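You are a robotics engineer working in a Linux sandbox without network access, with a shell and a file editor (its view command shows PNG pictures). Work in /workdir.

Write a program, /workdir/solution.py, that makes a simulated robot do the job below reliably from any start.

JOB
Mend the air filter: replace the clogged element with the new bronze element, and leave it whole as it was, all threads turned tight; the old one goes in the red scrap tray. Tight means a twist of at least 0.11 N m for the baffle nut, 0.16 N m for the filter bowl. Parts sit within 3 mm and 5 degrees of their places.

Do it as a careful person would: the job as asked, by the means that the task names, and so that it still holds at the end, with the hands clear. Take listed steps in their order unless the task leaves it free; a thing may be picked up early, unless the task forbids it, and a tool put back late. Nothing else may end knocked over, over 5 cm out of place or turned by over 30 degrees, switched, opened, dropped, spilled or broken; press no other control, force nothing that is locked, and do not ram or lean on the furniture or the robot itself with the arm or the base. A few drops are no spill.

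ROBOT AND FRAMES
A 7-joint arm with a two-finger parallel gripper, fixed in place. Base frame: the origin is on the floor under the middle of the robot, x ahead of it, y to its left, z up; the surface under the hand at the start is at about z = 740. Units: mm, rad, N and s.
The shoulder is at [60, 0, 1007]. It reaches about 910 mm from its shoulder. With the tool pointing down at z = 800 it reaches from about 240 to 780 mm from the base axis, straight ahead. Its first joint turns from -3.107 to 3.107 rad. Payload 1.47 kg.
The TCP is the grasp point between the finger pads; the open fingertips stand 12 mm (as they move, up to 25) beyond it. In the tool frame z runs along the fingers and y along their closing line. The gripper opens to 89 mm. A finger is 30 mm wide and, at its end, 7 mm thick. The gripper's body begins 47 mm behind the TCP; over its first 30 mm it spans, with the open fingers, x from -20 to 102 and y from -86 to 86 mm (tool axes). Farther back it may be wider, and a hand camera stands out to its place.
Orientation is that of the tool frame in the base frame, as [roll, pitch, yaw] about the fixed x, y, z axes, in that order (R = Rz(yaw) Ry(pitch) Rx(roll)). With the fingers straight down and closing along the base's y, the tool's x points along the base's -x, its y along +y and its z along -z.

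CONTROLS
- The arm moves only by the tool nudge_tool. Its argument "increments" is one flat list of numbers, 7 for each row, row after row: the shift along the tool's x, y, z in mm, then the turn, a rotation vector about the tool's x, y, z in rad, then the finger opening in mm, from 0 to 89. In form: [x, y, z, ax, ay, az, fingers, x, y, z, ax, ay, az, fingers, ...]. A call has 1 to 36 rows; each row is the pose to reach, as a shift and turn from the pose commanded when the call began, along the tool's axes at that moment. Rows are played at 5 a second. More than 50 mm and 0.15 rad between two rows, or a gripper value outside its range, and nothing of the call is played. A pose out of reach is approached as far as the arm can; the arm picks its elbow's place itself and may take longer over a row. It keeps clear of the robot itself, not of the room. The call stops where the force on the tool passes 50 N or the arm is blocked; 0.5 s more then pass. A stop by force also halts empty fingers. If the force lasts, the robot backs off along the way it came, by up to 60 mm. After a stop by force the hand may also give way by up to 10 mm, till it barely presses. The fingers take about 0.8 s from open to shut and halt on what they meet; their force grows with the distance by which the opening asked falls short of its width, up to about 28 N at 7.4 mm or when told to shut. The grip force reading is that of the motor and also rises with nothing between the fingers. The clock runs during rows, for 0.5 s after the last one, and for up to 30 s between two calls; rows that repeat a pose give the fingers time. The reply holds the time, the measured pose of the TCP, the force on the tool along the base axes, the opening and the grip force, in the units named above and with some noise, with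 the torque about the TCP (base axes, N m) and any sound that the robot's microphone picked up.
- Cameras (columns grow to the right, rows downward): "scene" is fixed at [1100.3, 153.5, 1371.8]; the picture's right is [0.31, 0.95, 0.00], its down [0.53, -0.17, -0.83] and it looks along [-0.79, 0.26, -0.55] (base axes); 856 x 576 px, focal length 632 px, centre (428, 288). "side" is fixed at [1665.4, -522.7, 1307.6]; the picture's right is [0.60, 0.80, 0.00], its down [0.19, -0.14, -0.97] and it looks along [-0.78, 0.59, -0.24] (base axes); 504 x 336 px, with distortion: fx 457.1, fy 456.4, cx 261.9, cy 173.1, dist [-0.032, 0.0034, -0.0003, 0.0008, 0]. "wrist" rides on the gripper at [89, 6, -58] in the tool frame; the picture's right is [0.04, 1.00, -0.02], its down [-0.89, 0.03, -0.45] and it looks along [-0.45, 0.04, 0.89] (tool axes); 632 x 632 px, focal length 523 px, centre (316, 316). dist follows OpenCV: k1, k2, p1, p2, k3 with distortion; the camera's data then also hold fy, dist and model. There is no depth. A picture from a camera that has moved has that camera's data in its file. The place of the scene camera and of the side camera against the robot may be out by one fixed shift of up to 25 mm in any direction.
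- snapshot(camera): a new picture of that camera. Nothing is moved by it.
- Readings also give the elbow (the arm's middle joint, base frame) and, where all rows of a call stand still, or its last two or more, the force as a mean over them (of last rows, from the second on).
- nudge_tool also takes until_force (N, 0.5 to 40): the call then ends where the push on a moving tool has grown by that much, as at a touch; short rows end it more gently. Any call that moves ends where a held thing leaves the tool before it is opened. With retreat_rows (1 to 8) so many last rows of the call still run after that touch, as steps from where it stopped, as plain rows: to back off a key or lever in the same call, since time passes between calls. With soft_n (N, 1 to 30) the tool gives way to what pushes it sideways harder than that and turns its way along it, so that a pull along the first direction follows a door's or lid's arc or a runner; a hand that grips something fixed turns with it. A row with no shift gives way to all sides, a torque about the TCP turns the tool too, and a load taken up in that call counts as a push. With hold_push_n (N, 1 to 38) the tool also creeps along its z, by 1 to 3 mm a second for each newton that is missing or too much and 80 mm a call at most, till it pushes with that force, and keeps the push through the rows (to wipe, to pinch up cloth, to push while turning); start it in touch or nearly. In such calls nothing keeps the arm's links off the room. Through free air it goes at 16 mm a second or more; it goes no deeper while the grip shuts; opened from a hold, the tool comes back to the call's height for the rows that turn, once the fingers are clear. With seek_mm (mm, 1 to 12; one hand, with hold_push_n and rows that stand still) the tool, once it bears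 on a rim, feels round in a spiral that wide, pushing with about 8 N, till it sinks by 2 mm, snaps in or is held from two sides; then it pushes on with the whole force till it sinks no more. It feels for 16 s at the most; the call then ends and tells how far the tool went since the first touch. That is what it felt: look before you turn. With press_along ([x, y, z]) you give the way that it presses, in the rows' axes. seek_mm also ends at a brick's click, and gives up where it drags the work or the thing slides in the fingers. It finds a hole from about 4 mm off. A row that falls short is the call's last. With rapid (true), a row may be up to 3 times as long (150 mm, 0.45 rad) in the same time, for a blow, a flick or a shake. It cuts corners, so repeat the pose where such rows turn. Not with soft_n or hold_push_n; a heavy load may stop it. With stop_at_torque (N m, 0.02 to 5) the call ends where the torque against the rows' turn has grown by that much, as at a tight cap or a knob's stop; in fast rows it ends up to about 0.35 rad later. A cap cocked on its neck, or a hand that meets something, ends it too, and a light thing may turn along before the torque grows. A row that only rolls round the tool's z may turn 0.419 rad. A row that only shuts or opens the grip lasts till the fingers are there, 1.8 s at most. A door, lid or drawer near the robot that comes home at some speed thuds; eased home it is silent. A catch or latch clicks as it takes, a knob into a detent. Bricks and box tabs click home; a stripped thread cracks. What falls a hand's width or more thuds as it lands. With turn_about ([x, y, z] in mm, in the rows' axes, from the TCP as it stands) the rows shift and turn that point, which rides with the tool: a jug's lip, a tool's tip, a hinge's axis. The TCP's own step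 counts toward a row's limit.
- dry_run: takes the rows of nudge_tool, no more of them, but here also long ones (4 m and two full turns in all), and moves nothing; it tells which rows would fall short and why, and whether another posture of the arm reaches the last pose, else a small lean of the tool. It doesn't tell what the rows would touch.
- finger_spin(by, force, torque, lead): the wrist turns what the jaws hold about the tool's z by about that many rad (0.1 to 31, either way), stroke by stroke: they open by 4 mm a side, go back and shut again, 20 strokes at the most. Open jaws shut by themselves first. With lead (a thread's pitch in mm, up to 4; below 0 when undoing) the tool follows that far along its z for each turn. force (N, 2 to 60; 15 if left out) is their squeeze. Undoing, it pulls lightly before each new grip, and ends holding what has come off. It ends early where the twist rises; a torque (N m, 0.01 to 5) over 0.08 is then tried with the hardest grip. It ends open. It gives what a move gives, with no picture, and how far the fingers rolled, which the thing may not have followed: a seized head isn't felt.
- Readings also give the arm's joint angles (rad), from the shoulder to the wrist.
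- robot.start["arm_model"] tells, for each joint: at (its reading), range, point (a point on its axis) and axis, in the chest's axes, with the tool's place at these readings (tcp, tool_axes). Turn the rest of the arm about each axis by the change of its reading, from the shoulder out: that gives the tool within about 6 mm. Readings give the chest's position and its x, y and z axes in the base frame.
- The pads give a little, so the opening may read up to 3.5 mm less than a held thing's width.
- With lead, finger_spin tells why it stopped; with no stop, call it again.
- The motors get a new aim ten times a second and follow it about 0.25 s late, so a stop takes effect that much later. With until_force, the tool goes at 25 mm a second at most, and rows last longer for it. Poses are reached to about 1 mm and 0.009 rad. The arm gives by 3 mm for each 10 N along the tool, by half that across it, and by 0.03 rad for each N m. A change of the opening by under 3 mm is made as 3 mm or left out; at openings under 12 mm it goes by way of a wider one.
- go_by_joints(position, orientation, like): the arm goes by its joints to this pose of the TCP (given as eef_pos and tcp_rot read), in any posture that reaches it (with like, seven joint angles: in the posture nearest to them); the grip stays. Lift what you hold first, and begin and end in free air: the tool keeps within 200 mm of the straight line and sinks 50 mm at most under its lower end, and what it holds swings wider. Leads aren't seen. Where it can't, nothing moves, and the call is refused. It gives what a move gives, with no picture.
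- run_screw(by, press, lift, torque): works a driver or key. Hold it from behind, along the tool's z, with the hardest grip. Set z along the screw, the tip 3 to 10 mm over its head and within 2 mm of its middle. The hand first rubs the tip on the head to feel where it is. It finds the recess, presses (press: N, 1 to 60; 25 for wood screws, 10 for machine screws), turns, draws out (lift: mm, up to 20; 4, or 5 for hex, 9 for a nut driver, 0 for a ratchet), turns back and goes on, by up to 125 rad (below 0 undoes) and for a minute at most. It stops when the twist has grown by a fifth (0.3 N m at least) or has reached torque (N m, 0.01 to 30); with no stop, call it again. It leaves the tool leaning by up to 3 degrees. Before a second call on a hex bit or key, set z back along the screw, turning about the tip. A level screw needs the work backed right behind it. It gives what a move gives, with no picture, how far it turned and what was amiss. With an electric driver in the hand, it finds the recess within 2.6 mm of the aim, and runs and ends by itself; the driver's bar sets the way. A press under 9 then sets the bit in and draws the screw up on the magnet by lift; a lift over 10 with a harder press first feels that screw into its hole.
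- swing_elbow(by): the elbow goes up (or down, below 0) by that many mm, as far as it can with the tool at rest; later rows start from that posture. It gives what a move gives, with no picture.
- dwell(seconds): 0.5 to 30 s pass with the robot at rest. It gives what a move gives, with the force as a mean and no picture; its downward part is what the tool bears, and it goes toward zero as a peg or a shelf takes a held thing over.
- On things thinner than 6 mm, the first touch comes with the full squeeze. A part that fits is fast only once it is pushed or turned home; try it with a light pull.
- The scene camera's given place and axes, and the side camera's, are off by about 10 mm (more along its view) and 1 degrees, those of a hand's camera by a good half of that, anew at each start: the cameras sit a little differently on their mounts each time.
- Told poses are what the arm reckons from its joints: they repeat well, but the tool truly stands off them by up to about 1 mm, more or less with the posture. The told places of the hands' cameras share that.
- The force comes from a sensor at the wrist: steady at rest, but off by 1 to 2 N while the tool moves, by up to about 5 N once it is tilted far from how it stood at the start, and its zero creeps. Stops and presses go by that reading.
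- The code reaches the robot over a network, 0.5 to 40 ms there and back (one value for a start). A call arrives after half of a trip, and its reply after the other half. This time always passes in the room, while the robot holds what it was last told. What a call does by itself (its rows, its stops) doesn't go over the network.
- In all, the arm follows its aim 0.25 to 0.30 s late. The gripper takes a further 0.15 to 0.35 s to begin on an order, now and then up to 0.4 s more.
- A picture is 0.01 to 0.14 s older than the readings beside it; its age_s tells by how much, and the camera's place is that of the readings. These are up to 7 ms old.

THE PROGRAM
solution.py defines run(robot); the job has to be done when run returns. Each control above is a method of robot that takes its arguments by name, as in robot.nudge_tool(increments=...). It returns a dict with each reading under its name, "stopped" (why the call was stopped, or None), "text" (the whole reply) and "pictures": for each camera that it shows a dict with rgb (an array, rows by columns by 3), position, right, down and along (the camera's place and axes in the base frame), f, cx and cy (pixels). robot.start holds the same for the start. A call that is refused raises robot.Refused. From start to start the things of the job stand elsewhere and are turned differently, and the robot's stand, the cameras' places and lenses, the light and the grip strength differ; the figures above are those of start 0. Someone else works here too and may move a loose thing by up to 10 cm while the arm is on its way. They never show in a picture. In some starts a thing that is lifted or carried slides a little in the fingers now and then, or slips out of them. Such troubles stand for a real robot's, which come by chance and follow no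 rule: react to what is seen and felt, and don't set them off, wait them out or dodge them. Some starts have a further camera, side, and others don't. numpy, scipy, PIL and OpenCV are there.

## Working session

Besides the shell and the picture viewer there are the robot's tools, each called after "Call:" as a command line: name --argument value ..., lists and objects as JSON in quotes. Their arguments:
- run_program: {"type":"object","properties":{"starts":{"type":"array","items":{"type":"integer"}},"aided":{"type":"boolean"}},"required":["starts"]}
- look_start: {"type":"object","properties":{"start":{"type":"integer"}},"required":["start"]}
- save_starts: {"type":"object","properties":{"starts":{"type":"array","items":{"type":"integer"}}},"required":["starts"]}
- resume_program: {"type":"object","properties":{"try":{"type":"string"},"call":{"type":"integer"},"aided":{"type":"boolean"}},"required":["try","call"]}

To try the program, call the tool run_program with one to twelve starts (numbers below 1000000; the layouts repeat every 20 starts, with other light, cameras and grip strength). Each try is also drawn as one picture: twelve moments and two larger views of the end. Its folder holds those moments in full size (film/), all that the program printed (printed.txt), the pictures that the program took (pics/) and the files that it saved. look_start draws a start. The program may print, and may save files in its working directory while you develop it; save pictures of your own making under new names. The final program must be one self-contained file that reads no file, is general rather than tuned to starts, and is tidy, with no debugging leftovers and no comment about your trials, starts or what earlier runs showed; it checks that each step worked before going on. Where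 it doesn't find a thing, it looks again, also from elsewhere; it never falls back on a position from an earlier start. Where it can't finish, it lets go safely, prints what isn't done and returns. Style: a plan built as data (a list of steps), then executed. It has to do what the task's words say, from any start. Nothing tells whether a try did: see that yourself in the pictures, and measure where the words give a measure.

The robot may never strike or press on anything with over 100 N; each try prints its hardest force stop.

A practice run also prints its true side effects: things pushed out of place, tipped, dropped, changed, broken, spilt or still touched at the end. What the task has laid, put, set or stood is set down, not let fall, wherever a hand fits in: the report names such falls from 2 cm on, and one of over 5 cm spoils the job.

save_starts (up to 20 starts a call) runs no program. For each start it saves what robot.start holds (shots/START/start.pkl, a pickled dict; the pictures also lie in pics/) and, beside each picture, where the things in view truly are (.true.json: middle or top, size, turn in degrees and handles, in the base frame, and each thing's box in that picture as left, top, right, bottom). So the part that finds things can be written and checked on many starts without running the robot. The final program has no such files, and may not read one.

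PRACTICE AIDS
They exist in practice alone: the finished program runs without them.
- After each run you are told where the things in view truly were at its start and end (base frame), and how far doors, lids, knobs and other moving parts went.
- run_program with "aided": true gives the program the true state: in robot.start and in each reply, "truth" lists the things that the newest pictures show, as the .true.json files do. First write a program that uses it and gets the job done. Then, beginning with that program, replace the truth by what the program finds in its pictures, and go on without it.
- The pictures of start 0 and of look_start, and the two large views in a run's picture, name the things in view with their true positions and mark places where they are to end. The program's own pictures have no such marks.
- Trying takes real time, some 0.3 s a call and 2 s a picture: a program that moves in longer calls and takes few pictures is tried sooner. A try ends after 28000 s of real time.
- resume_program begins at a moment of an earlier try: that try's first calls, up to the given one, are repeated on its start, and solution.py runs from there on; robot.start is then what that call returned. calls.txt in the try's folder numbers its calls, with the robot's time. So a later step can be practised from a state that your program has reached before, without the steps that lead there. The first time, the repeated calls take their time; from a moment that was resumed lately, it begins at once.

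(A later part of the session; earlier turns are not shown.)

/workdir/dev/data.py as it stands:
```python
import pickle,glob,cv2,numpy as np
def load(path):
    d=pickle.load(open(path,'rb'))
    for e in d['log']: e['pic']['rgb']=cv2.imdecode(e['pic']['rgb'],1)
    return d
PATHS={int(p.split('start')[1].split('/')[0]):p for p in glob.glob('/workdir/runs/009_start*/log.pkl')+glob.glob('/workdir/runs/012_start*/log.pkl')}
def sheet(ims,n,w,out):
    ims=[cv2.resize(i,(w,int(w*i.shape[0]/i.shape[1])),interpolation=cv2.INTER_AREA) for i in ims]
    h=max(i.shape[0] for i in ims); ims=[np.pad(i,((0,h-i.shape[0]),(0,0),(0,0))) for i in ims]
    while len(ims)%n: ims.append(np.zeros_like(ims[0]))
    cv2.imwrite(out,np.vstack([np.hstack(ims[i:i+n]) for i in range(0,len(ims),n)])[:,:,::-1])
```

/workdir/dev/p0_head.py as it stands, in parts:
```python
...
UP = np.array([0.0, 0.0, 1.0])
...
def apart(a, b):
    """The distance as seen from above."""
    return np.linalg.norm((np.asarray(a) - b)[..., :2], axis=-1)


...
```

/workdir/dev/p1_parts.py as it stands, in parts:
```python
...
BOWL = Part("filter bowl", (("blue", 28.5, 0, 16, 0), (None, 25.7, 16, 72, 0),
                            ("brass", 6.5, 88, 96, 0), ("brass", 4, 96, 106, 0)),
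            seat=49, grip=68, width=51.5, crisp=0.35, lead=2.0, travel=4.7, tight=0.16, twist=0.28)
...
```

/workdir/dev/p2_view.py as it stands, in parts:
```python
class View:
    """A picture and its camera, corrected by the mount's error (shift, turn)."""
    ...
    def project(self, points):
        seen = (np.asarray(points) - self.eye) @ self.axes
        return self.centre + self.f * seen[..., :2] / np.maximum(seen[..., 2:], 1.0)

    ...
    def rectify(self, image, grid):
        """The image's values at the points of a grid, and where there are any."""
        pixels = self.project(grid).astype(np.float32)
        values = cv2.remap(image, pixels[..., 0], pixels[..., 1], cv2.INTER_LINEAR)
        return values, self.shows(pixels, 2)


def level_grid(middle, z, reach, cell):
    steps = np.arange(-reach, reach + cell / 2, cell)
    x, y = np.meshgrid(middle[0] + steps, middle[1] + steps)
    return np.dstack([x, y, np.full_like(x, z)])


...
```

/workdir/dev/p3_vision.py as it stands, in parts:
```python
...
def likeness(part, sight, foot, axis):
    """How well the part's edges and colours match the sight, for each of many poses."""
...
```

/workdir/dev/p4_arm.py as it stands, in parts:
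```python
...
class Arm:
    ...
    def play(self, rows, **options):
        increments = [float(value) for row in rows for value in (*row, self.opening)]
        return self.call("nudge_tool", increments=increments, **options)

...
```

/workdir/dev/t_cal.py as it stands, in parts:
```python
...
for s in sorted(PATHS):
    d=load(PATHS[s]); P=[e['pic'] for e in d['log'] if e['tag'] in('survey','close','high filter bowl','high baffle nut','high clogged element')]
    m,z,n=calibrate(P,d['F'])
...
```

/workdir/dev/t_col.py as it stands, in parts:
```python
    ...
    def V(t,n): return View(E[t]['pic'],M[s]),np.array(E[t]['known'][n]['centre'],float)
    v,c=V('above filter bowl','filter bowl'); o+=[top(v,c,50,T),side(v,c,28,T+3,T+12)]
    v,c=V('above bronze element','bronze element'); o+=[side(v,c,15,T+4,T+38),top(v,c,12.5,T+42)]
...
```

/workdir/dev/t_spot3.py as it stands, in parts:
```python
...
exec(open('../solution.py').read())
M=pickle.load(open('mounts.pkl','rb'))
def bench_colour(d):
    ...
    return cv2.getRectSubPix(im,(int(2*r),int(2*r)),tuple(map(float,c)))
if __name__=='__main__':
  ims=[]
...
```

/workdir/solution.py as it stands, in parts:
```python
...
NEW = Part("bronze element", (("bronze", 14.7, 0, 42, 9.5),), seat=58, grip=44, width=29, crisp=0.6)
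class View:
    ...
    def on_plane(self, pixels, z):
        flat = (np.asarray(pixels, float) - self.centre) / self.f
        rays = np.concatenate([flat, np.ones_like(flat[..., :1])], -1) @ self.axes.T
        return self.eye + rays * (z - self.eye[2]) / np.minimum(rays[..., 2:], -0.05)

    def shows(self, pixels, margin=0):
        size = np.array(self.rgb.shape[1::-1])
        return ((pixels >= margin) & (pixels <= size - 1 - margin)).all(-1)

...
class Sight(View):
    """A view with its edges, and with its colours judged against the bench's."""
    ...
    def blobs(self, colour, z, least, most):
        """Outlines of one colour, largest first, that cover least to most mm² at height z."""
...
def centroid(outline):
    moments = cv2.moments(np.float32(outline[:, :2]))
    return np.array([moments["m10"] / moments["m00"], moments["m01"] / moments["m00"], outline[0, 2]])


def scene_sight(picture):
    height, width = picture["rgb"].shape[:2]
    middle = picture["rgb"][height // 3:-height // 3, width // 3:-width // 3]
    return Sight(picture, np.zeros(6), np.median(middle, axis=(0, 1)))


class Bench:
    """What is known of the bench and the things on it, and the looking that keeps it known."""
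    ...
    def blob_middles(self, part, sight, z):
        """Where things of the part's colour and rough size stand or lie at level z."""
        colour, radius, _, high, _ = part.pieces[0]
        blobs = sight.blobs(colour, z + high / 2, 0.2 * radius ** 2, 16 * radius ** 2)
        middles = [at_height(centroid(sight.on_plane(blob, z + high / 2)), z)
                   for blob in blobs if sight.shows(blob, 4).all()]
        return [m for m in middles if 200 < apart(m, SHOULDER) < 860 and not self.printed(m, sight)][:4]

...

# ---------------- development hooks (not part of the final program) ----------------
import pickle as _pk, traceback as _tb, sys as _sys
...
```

```bash
cd /workdir; grep -n "" runs/014_start100/trace.txt | awk -F'[: ]' '1' | cut -c1-230 | sed -n '1,135p' | grep -v "settle>move\|travel>move" | sed 's/nudge_tool //'
```

```text
1:   picture 0 scene survey>find_filter>scene_hints
2:   fit filter bowl 1 [324.7 432.1 779.9] tilt 0 score 0.93 True [  1.7  20.1 -10.1]
5:   picture 1 wrist survey>survey>find_filter
6:   fit filter bowl 1 [324.9 418.8 796.1] tilt 0 score 0.79 True [1.9 6.8 6.1]
10:   picture 2 wrist _run_module_as_main>survey>survey
13:   picture 3 wrist _run_module_as_main>survey>survey
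16:   picture 4 wrist _run_module_as_main>survey>survey
21:   picture 5 wrist _run_module_as_main>survey>survey
26:   picture 6 wrist _run_module_as_main>survey>survey
29:   picture 7 wrist _run_module_as_main>survey>survey
32:   picture 8 wrist _run_module_as_main>survey>survey
33:   fit filter bowl 3 [322.5 412.2 792.7] tilt 0 score 0.71 True [-0.5  0.2  2.7]
34:   fit bronze element 1 [359.7 357.1 743.2] tilt 0 score 0.37 False [-331.3   31.1    3.2]
35:   fit bronze element 1 [-157.5  516.6  743.2] tilt 0 score 0.52 False [-848.5  190.6    3.2]
36:   fit bronze element 1 [288.2 454.7 743.2] tilt 0 score 0.35 False [-402.8  128.7    3.2]
41:53.3 survey>feel_height>move {'until_force': 3} [164.4 378.3  21.1] w 0.0 18.0 F [-0.4, 0.0, 0.7] Tz 0.0 j7 -1.1  stopped in row 18: the force on the tool changed by as much as was asked; the commanded pose now lies 
42:54.2 survey>feel_height>move  [164.4 378.   24.5] w 0.0 18.0 F [-0.2, 0.0, 0.1] Tz 0.0 j7 -1.1  
43:56.2 survey>feel_height>move {'until_force': 2} [164.5 378.3  21.3] w 0.0 17.8 F [0.0, -0.3, 0.0] Tz 0.0 j7 -1.1  stopped in row 7: the force on the tool changed by as much as was asked; the commanded pose now lies o
44:57.3 survey>feel_height>move  [164.5 378.3  71.2] w 0.0 17.6 F [0.1, -0.2, 0.1] Tz -0.0 j7 -1.2  
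45:   fit filter bowl 3 [322.5 412.2 789.8] tilt 0 score 0.71 True [-0.5  0.2 -0.2]
46:   fit bronze element 1 [359.7 357.1 740.3] tilt 0 score 0.37 False [-3.313e+02  3.110e+01  3.000e-01]
47:   fit bronze element 1 [-157.5  516.6  740.3] tilt 0 score 0.52 False [-8.485e+02  1.906e+02  3.000e-01]
48:   fit bronze element 1 [288.2 454.6 740.3] tilt 0 score 0.35 False [-4.028e+02  1.286e+02  3.000e-01]
52:   picture 9 wrist _run_module_as_main>set_aside>locate
53:   fit bronze element 1 [273.9 331.4 740.3] tilt 0 score 0.42 False [-4.171e+02  5.400e+00  3.000e-01]
54:   fit bronze element 1 [282.8 339.7 740.3] tilt 0 score 0.35 False [-4.082e+02  1.370e+01  3.000e-01]
55:   fit filter bowl 1 [322.3 411.4 788.7] tilt 0 score 0.77 True [-0.7 -0.6 -1.3]
56:   fit filter bowl 1 [322.3 411.4 788.7] tilt 0 score 0.77 True [-0.7 -0.6 -1.3]
59:   picture 10 wrist _run_module_as_main>set_aside>take
60:   fit filter bowl 1 [322.2 411.7 788.3] tilt 0 score 0.75 True [-0.8 -0.3 -1.7]
62:71.5 set_aside>take>move {'until_force': 8} [322.7 412.8 116.9] w 74.9 0.0 F [0.0, -0.3, 0.0] Tz 0.0 j7 0.2  
66:128.6 finger_spin set_aside>take>unscrew {'by': -12.5, 'force': 28, 'lead': -2.0} [321.9 411.8 122.8] w 64.4 0.1 F [0.0, -0.5, 0.0] Tz 0.0 j7 -2.7 -12.5 
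67:129.9 take>unscrew>set_fingers  [321.9 411.8 122.8] w 61.7 0.1 F [-0.1, -0.3, 0.0] Tz 0.0 j7 -2.7  
69:148.8 finger_spin set_aside>take>unscrew {'by': -12.5, 'force': 28, 'lead': -2.0} [322.1 412.1 127. ] w 50.8 21.9 F [-0.2, -0.2, -0.8] Tz -0.0 j7 -3.0 -3.5 it has come off its thread and is still held
70:153.9 set_aside>take>move {'until_force': 25} [322.6 411.9 136.2] w 50.8 21.8 F [0.0, -0.1, -1.0] Tz 0.0 j7 -0.4  
71:159.1 set_aside>take>move {'until_force': 25} [321.8 412.6 144.4] w 50.8 22.2 F [0.0, -0.3, -0.8] Tz 0.0 j7 2.4  
72:160.8 set_aside>take>move {'until_force': 25} [321.9 412.3 147.7] w 50.8 21.7 F [0.1, -0.2, -0.7] Tz 0.0 j7 3.0  
77:   picture 11 wrist set_aside>park>set_down
78:   in hand filter bowl [0.4 0.5 0.5] tilt 0
79:174.9 park>set_down>move {'until_force': 5} [164.1 378.8  88.2] w 50.8 21.2 F [-0.3, -0.4, -0.8] Tz 0.0 j7 0.1  
80:178.6 park>set_down>move {'until_force': 3} [164.3 379.9  68.2] w 50.8 21.3 F [-0.3, -0.7, 0.4] Tz 0.0 j7 0.1  stopped in row 16: the force on the tool changed by as much as was asked; the commanded pose now lies on 
81:179.8 set_down>let_go>set_fingers  [164.4 379.8  68.2] w 71.3 0.0 F [-0.2, -0.1, -0.3] Tz 0.0 j7 0.1  
82:181.5 set_down>let_go>move  [165.1 379.5 138.5] w 71.3 0.0 F [-0.1, -0.5, -0.1] Tz 0.0 j7 0.0  
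83:   picture 12 wrist set_aside>park>set_down
84:   fit filter bowl 1 [164.7 380.2 740.3] tilt 0 score 0.77 True [-0.3 -0.8  0.3]
88:   picture 13 wrist _run_module_as_main>set_aside>locate
89:   fit filter bowl 1 [164.2 379.7 740.3] tilt 0 score 0.86 True [-0.8 -1.3  0.3]
90:   fit bronze element 1 [282.6 373.  740.3] tilt 0 score 0.23 False [-4.084e+02  4.700e+01  3.000e-01]
91:   fit baffle nut 1 [324.3 415.1 846.1] tilt 0 score 0.97 True [1.3 3.1 5.1]
92:   fit baffle nut 1 [324.3 415.1 846.1] tilt 0 score 0.97 True [1.3 3.1 5.1]
95:   picture 14 wrist _run_module_as_main>set_aside>take
96:   fit baffle nut 1 [323.5 413.5 843.1] tilt 0 score 0.95 True [0.5 1.5 2.1]
98:193.0 set_aside>take>move {'until_force': 8} [323.3 412.4 126.3] w 58.1 0.0 F [-0.2, -0.5, -0.1] Tz -0.0 j7 0.1  
102:262.3 finger_spin set_aside>take>unscrew {'by': -12.5, 'force': 28, 'lead': -1.25} [322.6 412.6 128.9] w 52.5 0.0 F [0.0, 0.0, -0.1] Tz 0.0 j7 0.2 -12.5 
103:263.5 take>unscrew>set_fingers  [322.6 412.6 128.9] w 43.6 0.0 F [0.0, -0.1, -0.1] Tz 0.0 j7 0.2  
105:319.2 finger_spin set_aside>take>unscrew {'by': -12.5, 'force': 28, 'lead': -1.25} [322.6 413.  131.9] w 52.5 0.0 F [-0.1, -0.1, -0.1] Tz -0.0 j7 -2.7 -12.5 
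106:320.1 take>unscrew>set_fingers  [322.6 413.  131.9] w 43.6 0.0 F [0.0, -0.1, 0.0] Tz -0.0 j7 -2.7  
109:368.6 finger_spin set_aside>take>unscrew {'by': -12.5, 'force': 28, 'lead': -1.25} [322.3 412.9 138.4] w 35.3 22.0 F [0.1, -0.3, -0.3] Tz -0.0 j7 -3.0 -9.9 it has come off its thread and is still held
110:373.7 set_aside>take>move {'until_force': 25} [322.5 413.1 147.5] w 35.3 22.0 F [-0.1, -0.2, -0.4] Tz 0.0 j7 -0.5  
111:378.9 set_aside>take>move {'until_force': 25} [322.7 412.6 156.3] w 35.3 22.0 F [-0.1, -0.2, -0.3] Tz 0.0 j7 2.3  
112:380.6 set_aside>take>move {'until_force': 25} [321.7 413.1 158. ] w 35.3 21.6 F [-0.1, 0.0, 0.0] Tz -0.0 j7 2.9  
118:   picture 15 wrist set_aside>park>set_down
119:   in hand baffle nut [ 0.2  0.3 -1.4] tilt 1
120:   fit filter bowl 1 [166.9 376.5 740.3] tilt 0 score 0.00 False [ 1.9 -4.5  0.3]
121:395.4 park>set_down>move {'until_force': 5} [429.  282.4  46.9] w 35.3 22.2 F [0.0, -0.3, 0.3] Tz 0.0 j7 -0.5  
122:399.2 park>set_down>move {'until_force': 3} [429.1 282.7  24.9] w 35.3 21.7 F [0.0, -0.3, 0.4] Tz 0.0 j7 -0.5  stopped in row 17: the force on the tool changed by as much as was asked; the commanded pose now lies on
123:400.6 set_down>let_go>set_fingers  [429.1 282.7  24.9] w 54.5 0.0 F [-0.1, -0.3, 0.2] Tz 0.0 j7 -0.5  
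124:402.3 set_down>let_go>move  [428.6 282.9  94.9] w 54.5 0.0 F [-0.2, -0.1, 0.0] Tz -0.0 j7 -0.6  
125:   picture 16 wrist set_aside>park>set_down
126:   fit baffle nut 1 [429.2 283.  740.3] tilt 0 score 0.92 True [0.2 0.  0.3]
130:   picture 17 wrist _run_module_as_main>scrap>locate_tray
135:   picture 18 wrist _run_module_as_main>scrap>locate_tray
```

View /workdir/runs/014_start100/film.png

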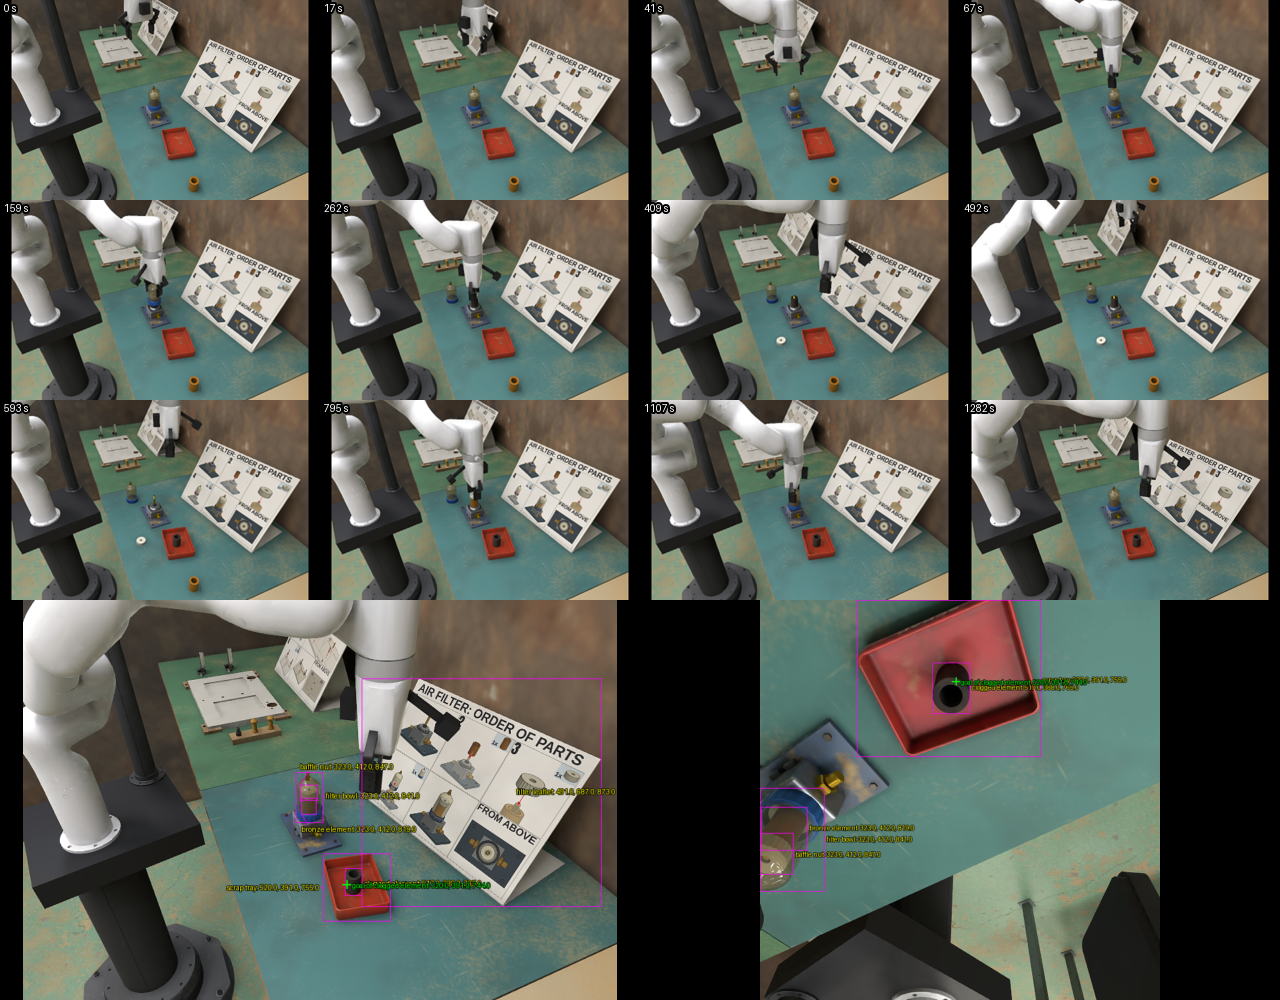

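```bash
cd /workdir; cat > dev/tr.sh <<'E'
#!/bin/bash
# tr.sh run from to
grep -n "" /workdir/runs/$1/trace.txt | sed -n "$2,$3p" | grep -v "settle>move\|travel>move" | sed 's/nudge_tool //; s/_run_module_as_main>//; s/; the commanded.*//; s/the force on the tool changed by as much as was asked/TOUCH/; s/until_force/uf/' | cut -c1-${4:-210}
E
chmod +x dev/tr.sh; dev/tr.sh 014_start100 130 700 | grep -v "False \[" | cut -c1-260 | grep -v "picture .* wrist scrap>locate$"
```

```text
130:   picture 17 wrist scrap>locate_tray
135:   picture 18 wrist scrap>locate_tray
137:   picture 19 wrist scrap>locate_tray
138:   picture 20 scene scrap>locate_tray>scene_hints
152:   picture 21 wrist scrap>locate_tray
157:   picture 22 wrist scrap>locate_tray
166:   picture 23 wrist scrap>locate_tray
170:   picture 24 wrist scrap>locate_tray
174:   picture 25 wrist scrap>locate_tray
180:   fit filter bowl 1 [164.3 380.1 740.3] tilt 0 score 0.87 True [-0.7 -0.9  0.3]
181:   fit baffle nut 1 [429.5 282.9 740.3] tilt 0 score 0.99 True [ 0.5 -0.1  0.3]
182:   fit clogged element 1 [322.2 411.8 797.4] tilt 0 score 1.22 True [-0.8 -0.2 -0.6]
183:   fit clogged element 1 [322.2 411.8 797.4] tilt 0 score 1.22 True [-0.8 -0.2 -0.6]
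186:   picture 27 wrist scrap>take
187:   fit clogged element 1 [322.3 412.4 798.3] tilt 0 score 1.20 True [-0.7  0.4  0.3]
190:538.4 scrap>take>move {'uf': 8} [322.7 411.8 101.4] w 52.8 0.1 F [0.0, -0.4, 0.1] Tz 0.0 j7 0.2  
193:541.7 scrap>take>set_fingers  [322.5 412.5 101.5] w 29.7 21.9 F [-0.1, -0.4, 0.2] Tz 0.0 j7 0.2  
194:543.4 scrap>take>move {'uf': 25} [322.3 412.5 121.6] w 29.7 21.5 F [-0.1, -0.2, -0.8] Tz -0.0 j7 0.2  
200:   picture 28 wrist scrap>set_down
201:   in hand clogged element [ 0.3  0.8 -0.1] tilt 1
204:555.2 scrap>set_down>move {'uf': 5} [515.9 387.5  67. ] w 29.7 21.8 F [-0.1, -0.4, -0.6] Tz 0.0 j7 -0.1  
205:559.1 scrap>set_down>move {'uf': 3} [516.4 388.4  47.6] w 29.7 21.3 F [0.3, -0.2, 0.2] Tz 0.0 j7 -0.1  stopped in row 17: TOUCH
206:560.5 set_down>let_go>set_fingers  [516.4 388.5  47.6] w 48.8 0.0 F [-0.1, -0.4, 0.1] Tz 0.0 j7 -0.1  
207:562.2 set_down>let_go>move  [516.5 387.9 117.8] w 48.8 0.0 F [-0.1, -0.4, 0.3] Tz 0.0 j7 -0.1  
208:   picture 29 wrist scrap>set_down
209:   fit clogged element 1 [515.4 386.9 740.3] tilt 0 score 1.06 True [-1.6 -1.1 -3.7]
210:   picture 30 scene mount>locate>scene_hints
215:   picture 31 wrist mount>locate
217:   fit baffle nut 1 [430.5 282.2 740.3] tilt 0 score 0.99 True [ 1.5 -0.8  0.3]
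222:   picture 32 wrist mount>locate
223:   fit filter bowl 1 [164.3 379.3 740.3] tilt 0 score 0.88 True [-0.7 -1.7  0.3]
224:   fit baffle nut 1 [429.6 282.9 740.3] tilt 0 score 1.00 True [ 0.6 -0.1  0.3]
237:   picture 33 wrist mount>locate
238:   fit filter bowl 1 [165.5 379.4 740.3] tilt 0 score 0.89 True [ 0.5 -1.6  0.3]
250:   picture 34 wrist mount>locate
251:   fit filter bowl 1 [164.3 379.1 740.3] tilt 0 score 0.91 True [-0.7 -1.9  0.3]
266:   picture 35 wrist mount>locate
267:   fit filter bowl 1 [163.8 378.9 740.3] tilt 0 score 0.89 True [-1.2 -2.1  0.3]
268:   fit baffle nut 1 [429.7 282.5 740.3] tilt 0 score 0.99 True [ 0.7 -0.5  0.3]
280:   picture 36 wrist mount>locate
282:   fit baffle nut 1 [429.3 282.3 740.3] tilt 0 score 0.98 True [ 0.3 -0.7  0.3]
284:   fit bronze element 1 [690.9 326.7 740.3] tilt 0 score 1.15 True [-0.1  0.7  0.3]
291:   picture 37 wrist mount>locate
294:   picture 38 wrist mount>locate
295:   fit bronze element 2 [690.9 326.3 740.3] tilt 0 score 1.03 True [-0.1  0.3  0.3]
300:   picture 39 wrist mount>take
301:   fit bronze element 1 [690.7 326.6 740.3] tilt 0 score 1.12 True [-0.3  0.6  0.3]
303:621.9 mount>take>move {'uf': 8} [691.  326.8  44.2] w 52.8 0.0 F [-0.2, -0.5, -0.2] Tz 0.0 j7 0.1  
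306:625.2 mount>take>set_fingers  [690.5 327.1  43.8] w 28.4 22.3 F [-0.1, -0.2, 0.0] Tz 0.0 j7 0.1  
307:626.9 mount>take>move {'uf': 25} [691.3 327.3  63.3] w 28.4 21.8 F [-0.3, -0.7, -1.2] Tz 0.0 j7 0.1  
311:   picture 40 wrist mount>lower_onto_filter
312:   in hand bronze element [-0.7  0.7  0.1] tilt 0
313:636.0 mount>lower_onto_filter>move {'uf': 4} [322.3 412.8 114.3] w 28.4 21.6 F [-0.3, -0.6, -0.7] Tz 0.0 j7 0.2  
317:642.6 mount>lower_onto_filter>move {'uf': 3} [322.8 412.2 101.8] w 28.4 21.8 F [-0.1, -0.4, 0.1] Tz 0.0 j7 0.2  stopped in row 17: TOUCH
318:644.2 mount>lower_onto_filter {'hold_push_n': 6} [322.9 412.5 101.8] w 28.4 21.4 F [-1.4, -2.3, 5.5] Tz -0.0 j7 0.2  
319:      mean force: [-1.21, -2.08, 4.79]
320:646.2 mount>let_go>set_fingers  [322.9 412.3 101.8] w 49.2 0.1 F [-0.1, -0.6, -0.1] Tz 0.0 j7 0.2  
321:647.9 mount>let_go>move  [322.9 411.6 169.1] w 49.2 0.0 F [-0.2, -0.8, 0.0] Tz 0.0 j7 0.1  
326:   picture 41 wrist mount>check_seat
329:   picture 42 wrist mount>check_seat
330:   fit bronze element 2 [322.6 411.7 798.5] tilt 0 score 1.06 True [-0.4 -0.3  0.5]
334:   picture 43 wrist mount>locate
336:   fit baffle nut 1 [429.5 282.8 740.3] tilt 0 score 0.98 True [ 0.5 -0.2  0.3]
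340:   picture 44 wrist mount>take
341:   fit baffle nut 1 [429.2 283.1 740.3] tilt 0 score 0.92 True [0.2 0.1 0.3]
343:672.6 mount>take>move {'uf': 8} [429.6 283.8  25.9] w 58.1 0.1 F [-0.4, -0.4, 0.5] Tz 0.0 j7 -0.7  
345:675.1 mount>take>set_fingers  [428.8 282.9  26.1] w 0.0 16.5 F [-0.4, -0.5, 0.3] Tz 0.0 j7 -0.7  
346:676.4 withdraw>let_go>set_fingers  [428.8 282.9  26.1] w 50.5 0.0 F [-0.3, -0.5, 0.2] Tz 0.0 j7 -0.7  
347:678.2 withdraw>let_go>move  [429.1 282.   96.8] w 50.5 0.0 F [-0.4, -0.4, 0.1] Tz 0.0 j7 -0.7  
348:680.1 withdraw>move  [429.6 282.5 259.7] w 88.8 0.1 F [-0.5, -0.6, 0.0] Tz 0.0 j7 -0.7  
353:   picture 45 wrist mount>locate
354:MOVED baffle nut [429. 283. 747.] [358. 299. 747.] tilt 0 t 684.9
358:   fit baffle nut 1 [358.  298.7 740.3] tilt 0 score 1.00 True [-0.  -0.3  0.3]
362:   picture 46 wrist mount>locate
367:   picture 47 wrist mount>locate
368:   fit baffle nut 2 [357.9 298.3 740.3] tilt 0 score 0.99 True [-0.1 -0.7  0.3]
373:   picture 48 wrist mount>take
374:   fit baffle nut 1 [358.  298.3 740.3] tilt 0 score 0.92 True [-0.  -0.7  0.3]
376:707.1 mount>take>move {'uf': 8} [358.4 298.3  25.9] w 58.1 0.0 F [-0.4, -0.6, 0.1] Tz 0.0 j7 2.2  
378:709.9 mount>take>set_fingers  [358.4 298.3  26. ] w 35.3 21.8 F [-0.4, -0.4, 0.1] Tz 0.0 j7 2.2  
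379:711.6 mount>take>move {'uf': 25} [358.3 298.4  46. ] w 35.3 21.8 F [-0.4, -0.5, 0.0] Tz 0.0 j7 2.2  
383:   picture 49 wrist mount>lower_onto_filter
384:   in hand baffle nut [-0.4  0.9  0.1] tilt 0
385:719.7 mount>lower_onto_filter>move {'uf': 4} [322.1 412.3 145.6] w 35.3 22.2 F [-0.3, -0.3, 0.0] Tz 0.0 j7 0.2  
388:725.0 mount>lower_onto_filter>move {'uf': 3} [322.6 412.8 133.7] w 35.3 22.1 F [1.8, 3.5, -2.2] Tz 0.0 j7 0.2  stopped in row 14: TOUCH
389:726.6 mount>lower_onto_filter {'hold_push_n': 6} [322.6 412.8 133.7] w 35.3 21.7 F [-0.1, 0.2, 5.4] Tz 0.0 j7 0.2  
390:      mean force: [-0.38, -0.14, 5.85]
391:795.0 finger_spin mount>tighten {'by': 31, 'force': 28, 'lead': 1.25, 'torque': 0.2} [322.3 412.4 131.5] w 53.1 0.1 F [0.0, -0.5, 0.2] Tz 0.0 j7 2.8 18.3 
392:860.1 finger_spin mount>tighten {'by': 31, 'force': 28, 'lead': 1.25, 'torque': 0.2} [322.8 412.8 129.4] w 53.1 0.0 F [0.0, -0.6, 0.2] Tz 0.0 j7 2.7 15.7 
393:897.2 finger_spin mount>tighten {'by': 31, 'force': 28, 'lead': 1.25, 'torque': 0.2} [322.7 413.  129.5] w 52.5 0.1 F [-0.1, -0.5, 0.3] Tz 0.0 j7 -0.5 3.6 the twist at the wrist rose to the torque asked for
394:898.0 mount>let_go>set_fingers  [322.7 413.  129.5] w 52.5 0.1 F [0.0, -0.4, 0.2] Tz 0.0 j7 -0.5  
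395:899.7 mount>let_go>move  [322.9 413.9 199.4] w 52.5 0.0 F [-0.2, -0.6, 0.1] Tz -0.0 j7 -0.5  
401:   picture 50 wrist mount>check_seat
406:   picture 51 wrist mount>check_seat
407:   fit baffle nut 2 [322.8 412.4 839.9] tilt 0 score 0.87 True [-0.2  0.4 -0.1]
411:   picture 52 wrist mount>locate
412:   fit filter bowl 1 [164.5 379.4 740.3] tilt 0 score 0.82 True [-0.5 -1.6  0.3]
416:   picture 53 wrist mount>take
417:   fit filter bowl 1 [164.9 380.2 740.3] tilt 0 score 0.75 True [-0.1 -0.8  0.3]
419:925.4 mount>take>move {'uf': 8} [165.4 380.1  68.2] w 75.6 0.0 F [-0.2, -0.2, 0.2] Tz 0.0 j7 0.2  
421:928.6 mount>take>set_fingers  [164.9 379.7  68.5] w 50.5 21.9 F [-0.3, -0.3, 0.1] Tz 0.0 j7 0.1  
422:930.3 mount>take>move {'uf': 25} [165.  380.   87.8] w 50.5 21.6 F [-0.3, -0.3, -0.7] Tz 0.0 j7 0.1  
426:   picture 54 wrist mount>lower_onto_filter
427:   in hand filter bowl [1.2 0.5 0.3] tilt 0
428:938.2 mount>lower_onto_filter>move {'uf': 4} [322.2 411.3 133.4] w 50.5 22.0 F [-0.5, -0.4, -0.4] Tz 0.0 j7 0.2  
432:944.4 mount>lower_onto_filter>move {'uf': 3} [321.9 412.1 121.7] w 50.5 22.1 F [-0.4, -0.2, 0.5] Tz 0.0 j7 0.2  stopped in row 14: TOUCH
433:945.9 mount>lower_onto_filter {'hold_push_n': 6} [321.9 412.1 121.7] w 50.5 21.8 F [-1.5, -2.0, 4.6] Tz 0.0 j7 0.2  
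434:      mean force: [-1.48, -2.02, 4.66]
435:1017.9 finger_spin mount>tighten {'by': 31, 'force': 28, 'lead': 2.0, 'torque': 0.28} [322.3 412.3 116.6] w 64.7 0.1 F [-0.5, -0.6, 0.2] Tz 0.0 j7 -0.6 15.6 the twist at the wrist rose to the torque asked f
436:1019.2 mount>let_go>set_fingers  [322.3 412.3 116.6] w 71.6 0.0 F [-0.6, -0.6, 0.3] Tz 0.0 j7 -0.6  
437:1021.0 mount>let_go>move  [322.1 412.7 187.3] w 71.6 0.0 F [-0.6, -0.4, -0.1] Tz 0.0 j7 -0.7  
443:   picture 55 wrist mount>check_seat
448:   picture 56 wrist mount>check_seat
449:   fit filter bowl 2 [322.8 412.2 799. ] tilt 0 score 0.68 True [-0.2  0.2 11. ]
450:1038.0 withdraw>let_go>set_fingers  [322.7 412.  197.5] w 88.8 0.0 F [-0.3, -0.5, 0.2] Tz 0.0 j7 -1.2  
451:1039.8 withdraw>let_go>move  [322.6 412.1 266.5] w 88.8 0.0 F [-0.2, -0.5, 0.2] Tz 0.0 j7 -1.2  
452:1040.7 withdraw>move  [322.7 412.  266.5] w 88.8 0.1 F [-0.1, -0.4, 0.4] Tz 0.0 j7 -1.2  
455:   picture 57 wrist mount>locate
456:   fit filter bowl 1 [322.2 411.8 787.6] tilt 0 score 0.80 True [-0.8 -0.2 -0.4]
457:   fit filter bowl 1 [322.2 411.8 787.6] tilt 0 score 0.80 True [-0.8 -0.2 -0.4]
460:   picture 58 wrist mount>take
461:   fit filter bowl 1 [322.3 412.  787.1] tilt 0 score 0.76 True [-0.7  0.  -0.9]
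463:1050.8 mount>take>move {'uf': 8} [321.9 412.  117.3] w 75.6 0.2 F [-0.4, -0.7, 0.3] Tz 0.0 j7 0.2  
467:1107.2 finger_spin mount>take>unscrew {'by': -12.5, 'force': 28, 'lead': -2.0} [322.1 412.5 121.6] w 65.7 0.1 F [-0.5, -0.6, 0.0] Tz 0.0 j7 -2.7 -12.5 
468:1108.1 take>unscrew>set_fingers  [322.1 412.5 121.6] w 61.7 0.1 F [-0.5, -0.7, -0.1] Tz 0.0 j7 -2.7  
470:1142.2 finger_spin mount>take>unscrew {'by': -12.5, 'force': 28, 'lead': -2.0} [322.4 412.2 127.7] w 50.8 21.2 F [-0.3, -0.5, -0.9] Tz 0.0 j7 -3.1 -6.6 it has come off its thread and is still held
471:1147.4 mount>take>move {'uf': 25} [322.9 411.7 136.9] w 50.8 21.6 F [-0.2, -0.5, -0.8] Tz 0.0 j7 -0.4  
472:1152.5 mount>take>move {'uf': 25} [322.5 412.4 145.7] w 50.8 21.9 F [-0.2, -0.7, -0.8] Tz 0.0 j7 2.3  
473:1154.3 mount>take>move {'uf': 25} [322.3 412.  147.4] w 50.8 21.4 F [-0.1, -0.6, -1.1] Tz 0.0 j7 3.0  
477:   picture 59 wrist mount>lower_onto_filter
478:   in hand filter bowl [-0.4  0.5  1.4] tilt 0
479:1164.9 mount>lower_onto_filter>move {'uf': 4} [322.1 411.5 133.3] w 50.8 21.5 F [-0.3, -0.5, -1.0] Tz 0.0 j7 0.2  
481:1169.2 mount>lower_onto_filter>move {'uf': 3} [322.6 412.8 122.5] w 50.8 20.6 F [-0.5, -0.3, -0.2] Tz 0.0 j7 0.2  stopped in row 14: TOUCH
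482:1170.8 mount>lower_onto_filter {'hold_push_n': 6} [322.7 412.8 122.5] w 50.8 21.7 F [-2.3, -3.1, 5.8] Tz 0.0 j7 0.2  
483:      mean force: [-2.1, -2.95, 5.33]
484:1243.3 finger_spin mount>tighten {'by': 31, 'force': 28, 'lead': 2.0, 'torque': 0.28} [322.5 413.  118.7] w 64.7 0.0 F [-0.3, -0.3, -0.7] Tz 0.0 j7 -0.7 15.6 the twist at the wrist rose to the torque asked 
485:1244.5 mount>let_go>set_fingers  [322.5 413.  118.7] w 71.6 0.0 F [-0.2, -0.3, -0.6] Tz 0.0 j7 -0.7  
486:1246.2 mount>let_go>move  [323.3 412.9 189.2] w 71.6 0.1 F [-0.3, -0.3, -0.4] Tz 0.0 j7 -0.8  
492:   picture 60 wrist mount>check_seat
496:   picture 61 wrist mount>check_seat
497:   fit filter bowl 2 [322.7 412.2 792.1] tilt 0 score 0.69 True [-0.3  0.2  4.1]
502:   picture 62 wrist scrap>locate_tray
504:   picture 63 wrist scrap>locate_tray
506:   picture 64 wrist scrap>locate_tray
507:   picture 65 scene scrap>locate_tray>scene_hints
512:   picture 66 wrist scrap>locate_tray
518:   fit clogged element 1 [515.6 387.2 740.3] tilt 0 score 1.13 True [-1.4 -0.8 -3.7]
520:1279.5 withdraw>let_go>set_fingers  [538.3 406.9 214.7] w 88.8 0.1 F [-0.3, -0.5, -0.3] Tz 0.0 j7 0.1  
521:1281.3 withdraw>let_go>move  [537.9 407.2 284.8] w 88.8 0.1 F [0.0, -0.5, -0.4] Tz 0.0 j7 0.1  
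522:1282.2 withdraw>move  [538.  407.2 284.9] w 88.8 0.0 F [-0.2, -0.4, -0.4] Tz 0.0 j7 0.1  
```

```bash
cd /workdir/dev; cat > view.py <<'E'
from data import *
import sys
src=open('/workdir/solution.py').read().split('# ---------------- development')[0]; exec(src)
def bench_of(d):
    b=Bench(None); b.z=d['T']; b.filter=np.array([*d['F'],d['T']]); b.colour=d['colour']; b.mount=d['mount']; b.leaflet=d['leaflet']; b.ground=d['ground']; return b
def sight_of(d,i):
    e=d['log'][i]; return Sight(e['pic'],d['mount'],d['colour']) if e['cam']=='wrist' else scene_sight(e['pic'])
if __name__=='__main__':
    d=load(f'/workdir/runs/{sys.argv[1]}/log.pkl'); ims=[]; col=sys.argv[2]
    for i in map(int,sys.argv[3:]):
        S=sight_of(d,i); im=S.rgb.copy()
        if col!='-':
            m=S.colours[col]>0.5; cs=cv2.findContours(m.astype(np.uint8),cv2.RETR_LIST,cv2.CHAIN_APPROX_NONE)[0]; cv2.drawContours(im,cs,-1,(0,255,255),1)
        cv2.putText(im,str(i),(5,25),0,0.9,(255,255,0),2); ims.append(im)
    n=min(len(ims),4); sheet(ims,n,min(632,1880//n),'/workdir/tmp/a.png')
E
python3 view.py 014_start100 red 17 18 19 20 21 25 62 66; python3 - <<'E'
from view import *
d=load('/workdir/runs/014_start100/log.pkl'); b=bench_of(d)
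for i in (17,18,19,25):
    S=sight_of(d,i)
    for blob in S.blobs('red',b.z+15,500,1e5):
        o=S.on_plane(blob,b.z+15); print(i,cv2.contourArea(np.float32(o[:,:2])),cv2.minAreaRect(np.float32(o[:,:2])),S.shows(blob,2).all())
S=sight_of(d,30); print(b.blob_middles(NEW,S,b.z)); print([(centroid(S.on_plane(x,b.z+21)).round(),round(cv2.contourArea(np.float32(S.on_plane(x,b.z+21)[:,:2])))) for x in S.blobs('bronze',b.z+21,40,1e4)])
E
```

```text
17 14798.14793357253 ((516.2490234375, 389.12176513671875), (110.29527282714844, 136.95465087890625), 67.34302520751953) False
18 13890.12357469229 ((517.015869140625, 388.6021423339844), (108.03929901123047, 136.6288299560547), 67.26509094238281) False
19 13750.470485433005 ((516.908203125, 388.50042724609375), (107.96803283691406, 136.41925048828125), 67.2457046508789) False
25 15035.92335976148 ((516.7921142578125, 388.3896484375), (111.37169647216797, 136.8111114501953), 67.35601806640625) True
[array([715.72691436, 335.1340467 , 740.3       ]), array([369.75167018, 423.05915873, 740.3       ]), array([ 66.12955418, 444.54816103, 740.3       ]), array([244.45182809, 483.76599885, 740.3       ])]
[(array([716., 335., 761.]), 1454), (array([370., 423., 761.]), 646), (array([ 353., 1103.,  761.]), 575), (array([ 324., 1004.,  761.]), 440), (array([471., 711., 761.]), 300), (array([665., 689., 761.]), 256), (array([213., 922., 761.]), 232), (array([591., 689., 761.]), 229), (array([ 66., 445., 761.]), 196), (array([520., 659., 761.]), 117), (array([244., 484., 761.]), 93)]
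```

View /workdir/tmp/a.png

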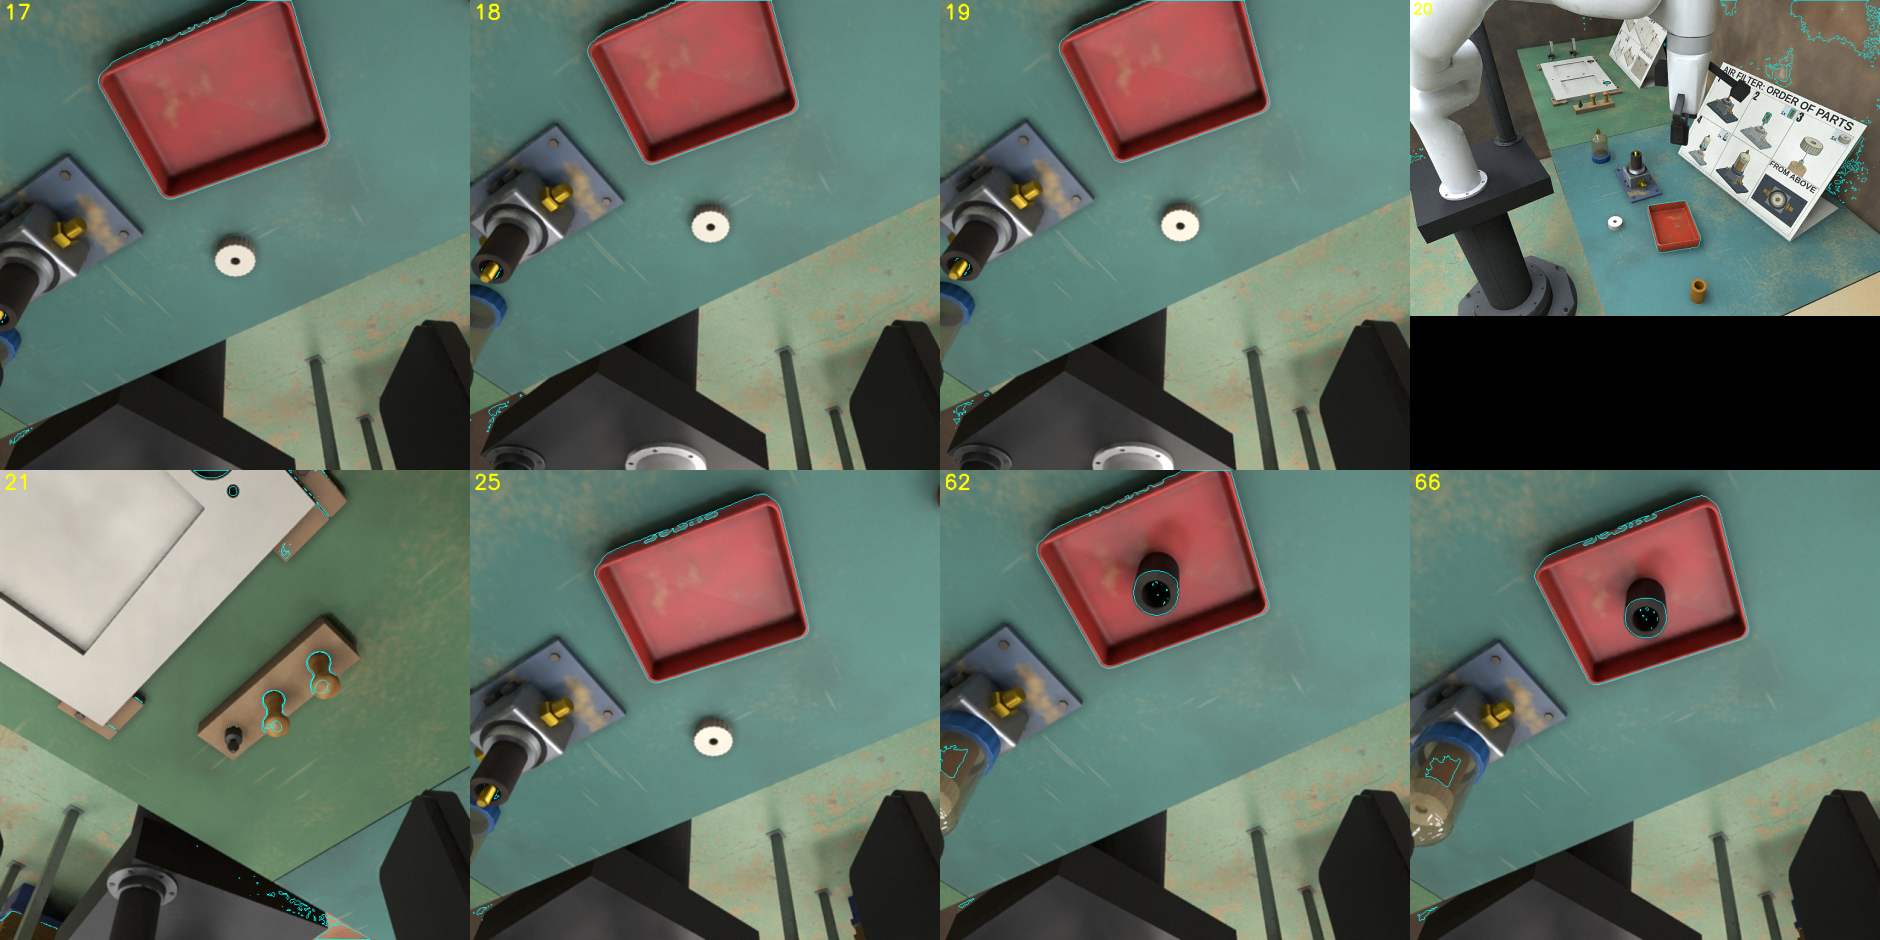

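```bash
cd /workdir/dev; cat > t_bowl.py <<'E'
from view import *
d=load('/workdir/runs/014_start100/log.pkl'); ims=[]
for i in (7,10,12,55,56,53,54,11):
    e=d['log'][i]; S=sight_of(d,i); t=e['known']['filter bowl']; foot=np.array([*t['centre'][:2],t['foot_top_z'][0]],float)
    if apart(foot,d['F'].tolist()+[0])<3 and foot[2]<d['T']+55: foot[:2]=d['F']
    im=cv2.resize(S.rgb,None,fx=4,fy=4,interpolation=cv2.INTER_CUBIC); pts=[]
    old=S.edge_at
    def spy(p,t): pts.append(S.project(p)[0]); return old(p,t)
    S.edge_at=spy; likeness(BOWL,S,foot[None],UP[None])
    P=np.concatenate(pts)*4+1.5
    for u in P: cv2.circle(im,(int(u[0]),int(u[1])),2,(0,255,0),-1)
    P=np.clip(P,0,2528); c=(P.min(0)+P.max(0))/2; r=np.ptp(P,axis=0).max()*0.6
    ims.append(cv2.getRectSubPix(im,(int(2*r),int(2*r)),tuple(map(float,c))))
sheet(ims,4,480,'../tmp/a.png')
E
python3 t_bowl.py
```

```text
(no output)
```

View /workdir/tmp/a.png

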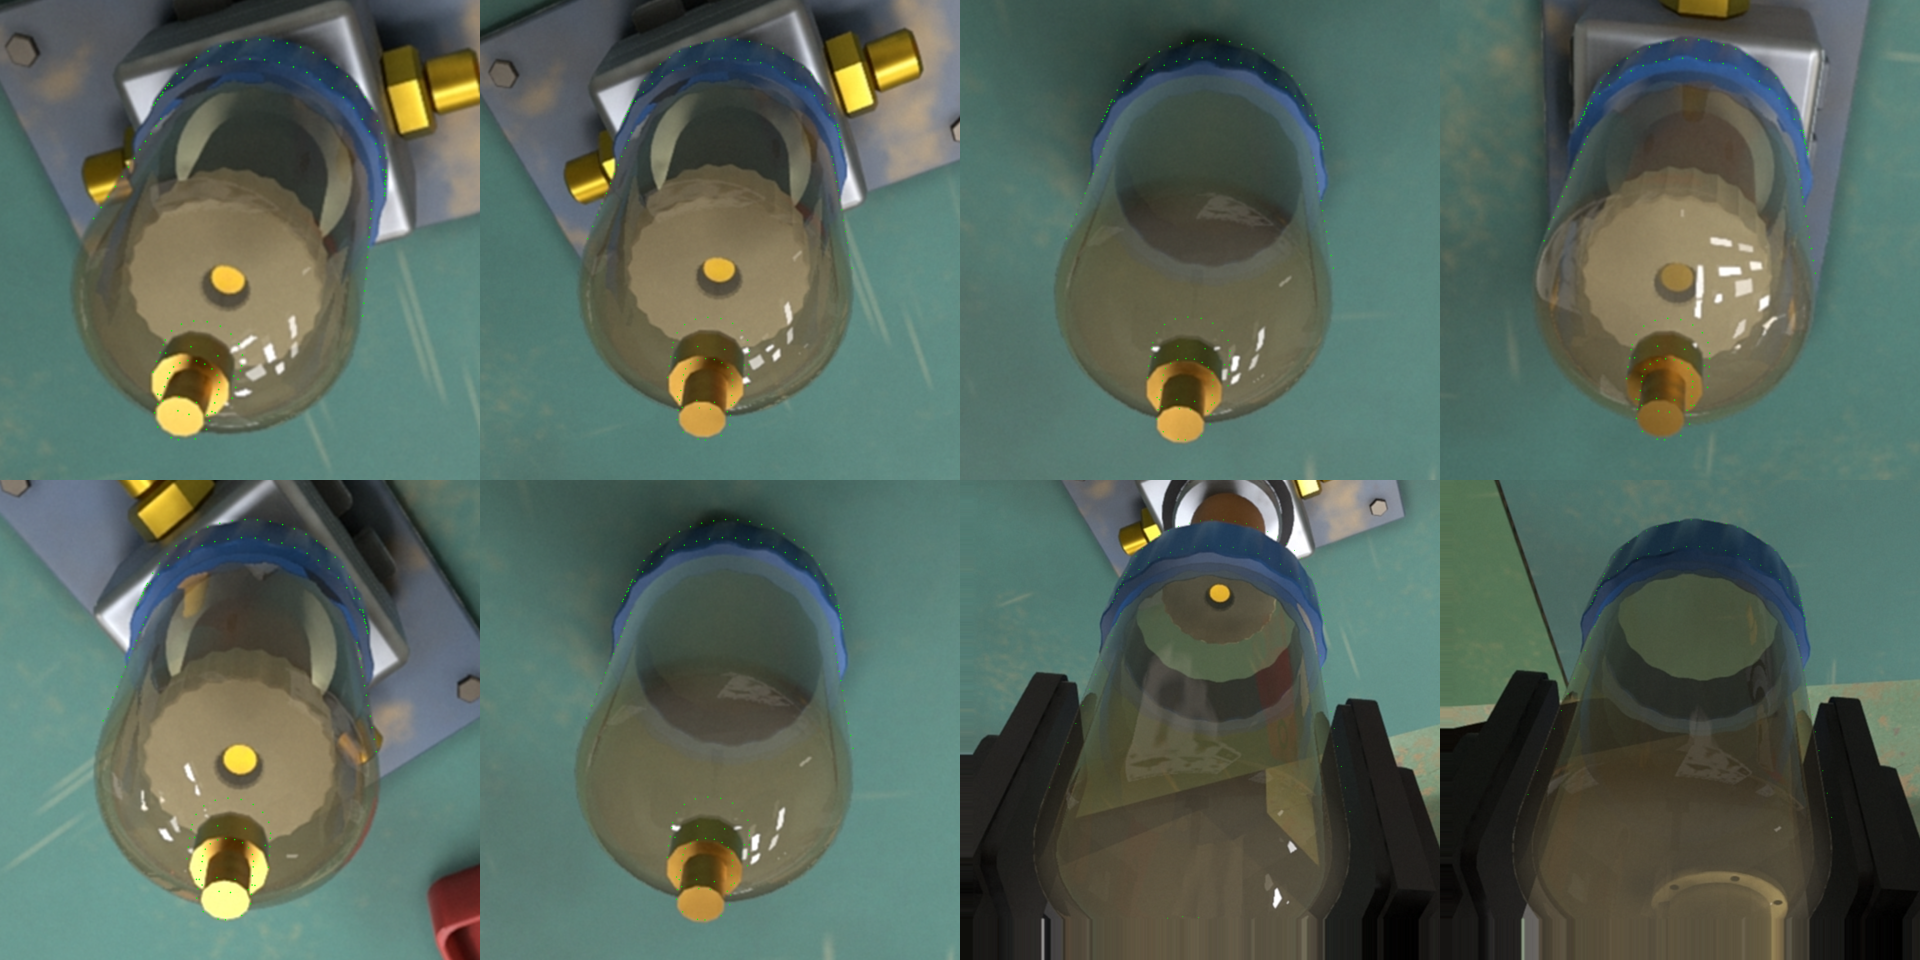

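```bash
cd /workdir/dev; cat > t_geom.py <<'E'
from view import *
import dataclasses
M=pickle.load(open('mounts.pkl','rb'))
def bench_colour(d):
    px=[]
    for e in d['log'][:4]:
        v=View(e['pic']); c,ok=v.rectify(v.rgb,level_grid(d['F'],d['T'],170,5)); px.append(c[ok])
    return np.median(np.concatenate(px),0)
D=[]
for s in sorted(PATHS):
    d=load(PATHS[s]); bc=bench_colour(d)
    for e in d['log']:
        if e['tag'] in('above filter bowl','high filter bowl','close','over filter bowl'):
            t=e['known']['filter bowl']; S=Sight(e['pic'],M[s],bc); S.colours={k:S.colours[k] for k in('blue','brass')}
            D.append((S,np.array([*t['centre'][:2],t['foot_top_z'][0]],float),e['tag']))
    del d
D=D[::2]; print(len(D))
g=np.arange(-1.5,1.51,0.3); G=np.array([[x,y,0] for x in g for y in g]); A=np.tile(UP,(len(G),1))
def mk(p): return dataclasses.replace(BOWL,pieces=(("blue",p[0],0,p[1],0),(None,p[2],16,72,0),("brass",p[3],p[4],p[5],0),("brass",p[6],p[5],p[7],0)))
def sc(p):
    P=mk(p); return np.mean([likeness(P,S,f+G,A)[0].max() for S,f,_ in D])
p=np.array([28.5,16,25.7,6,91,98,3.5,106]); best=sc(p); print('old',sc([28.5,16,25.7,6.5,88,96,4,106]),'start',best)
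for step in (1,0.5,0.25):
    for k in range(len(p)):
        for sg in (1,-1):
            while True:
                q=p.copy(); q[k]+=sg*step*(0.5 if k in(0,2,3,6) else 1); v=sc(q)
                if v>best: p,best=q,v
                else: break
    print(step,p,best)
E
time python3 t_geom.py
```

```text
52
old 0.4997653874130722 start 0.6352222756573054
1 [ 28.5  18.   25.7   6.   92.   98.    3.5 106. ] 0.6447476155104054
0.5 [ 28.5  18.   25.7   6.   92.   98.    3.5 106. ] 0.6447476155104054
0.25 [ 28.625  18.25   25.7     5.875  91.75   98.      3.375 106.   ] 0.6471373827488959
real	0m22.952s
user	0m22.027s
sys	0m1.002s
```

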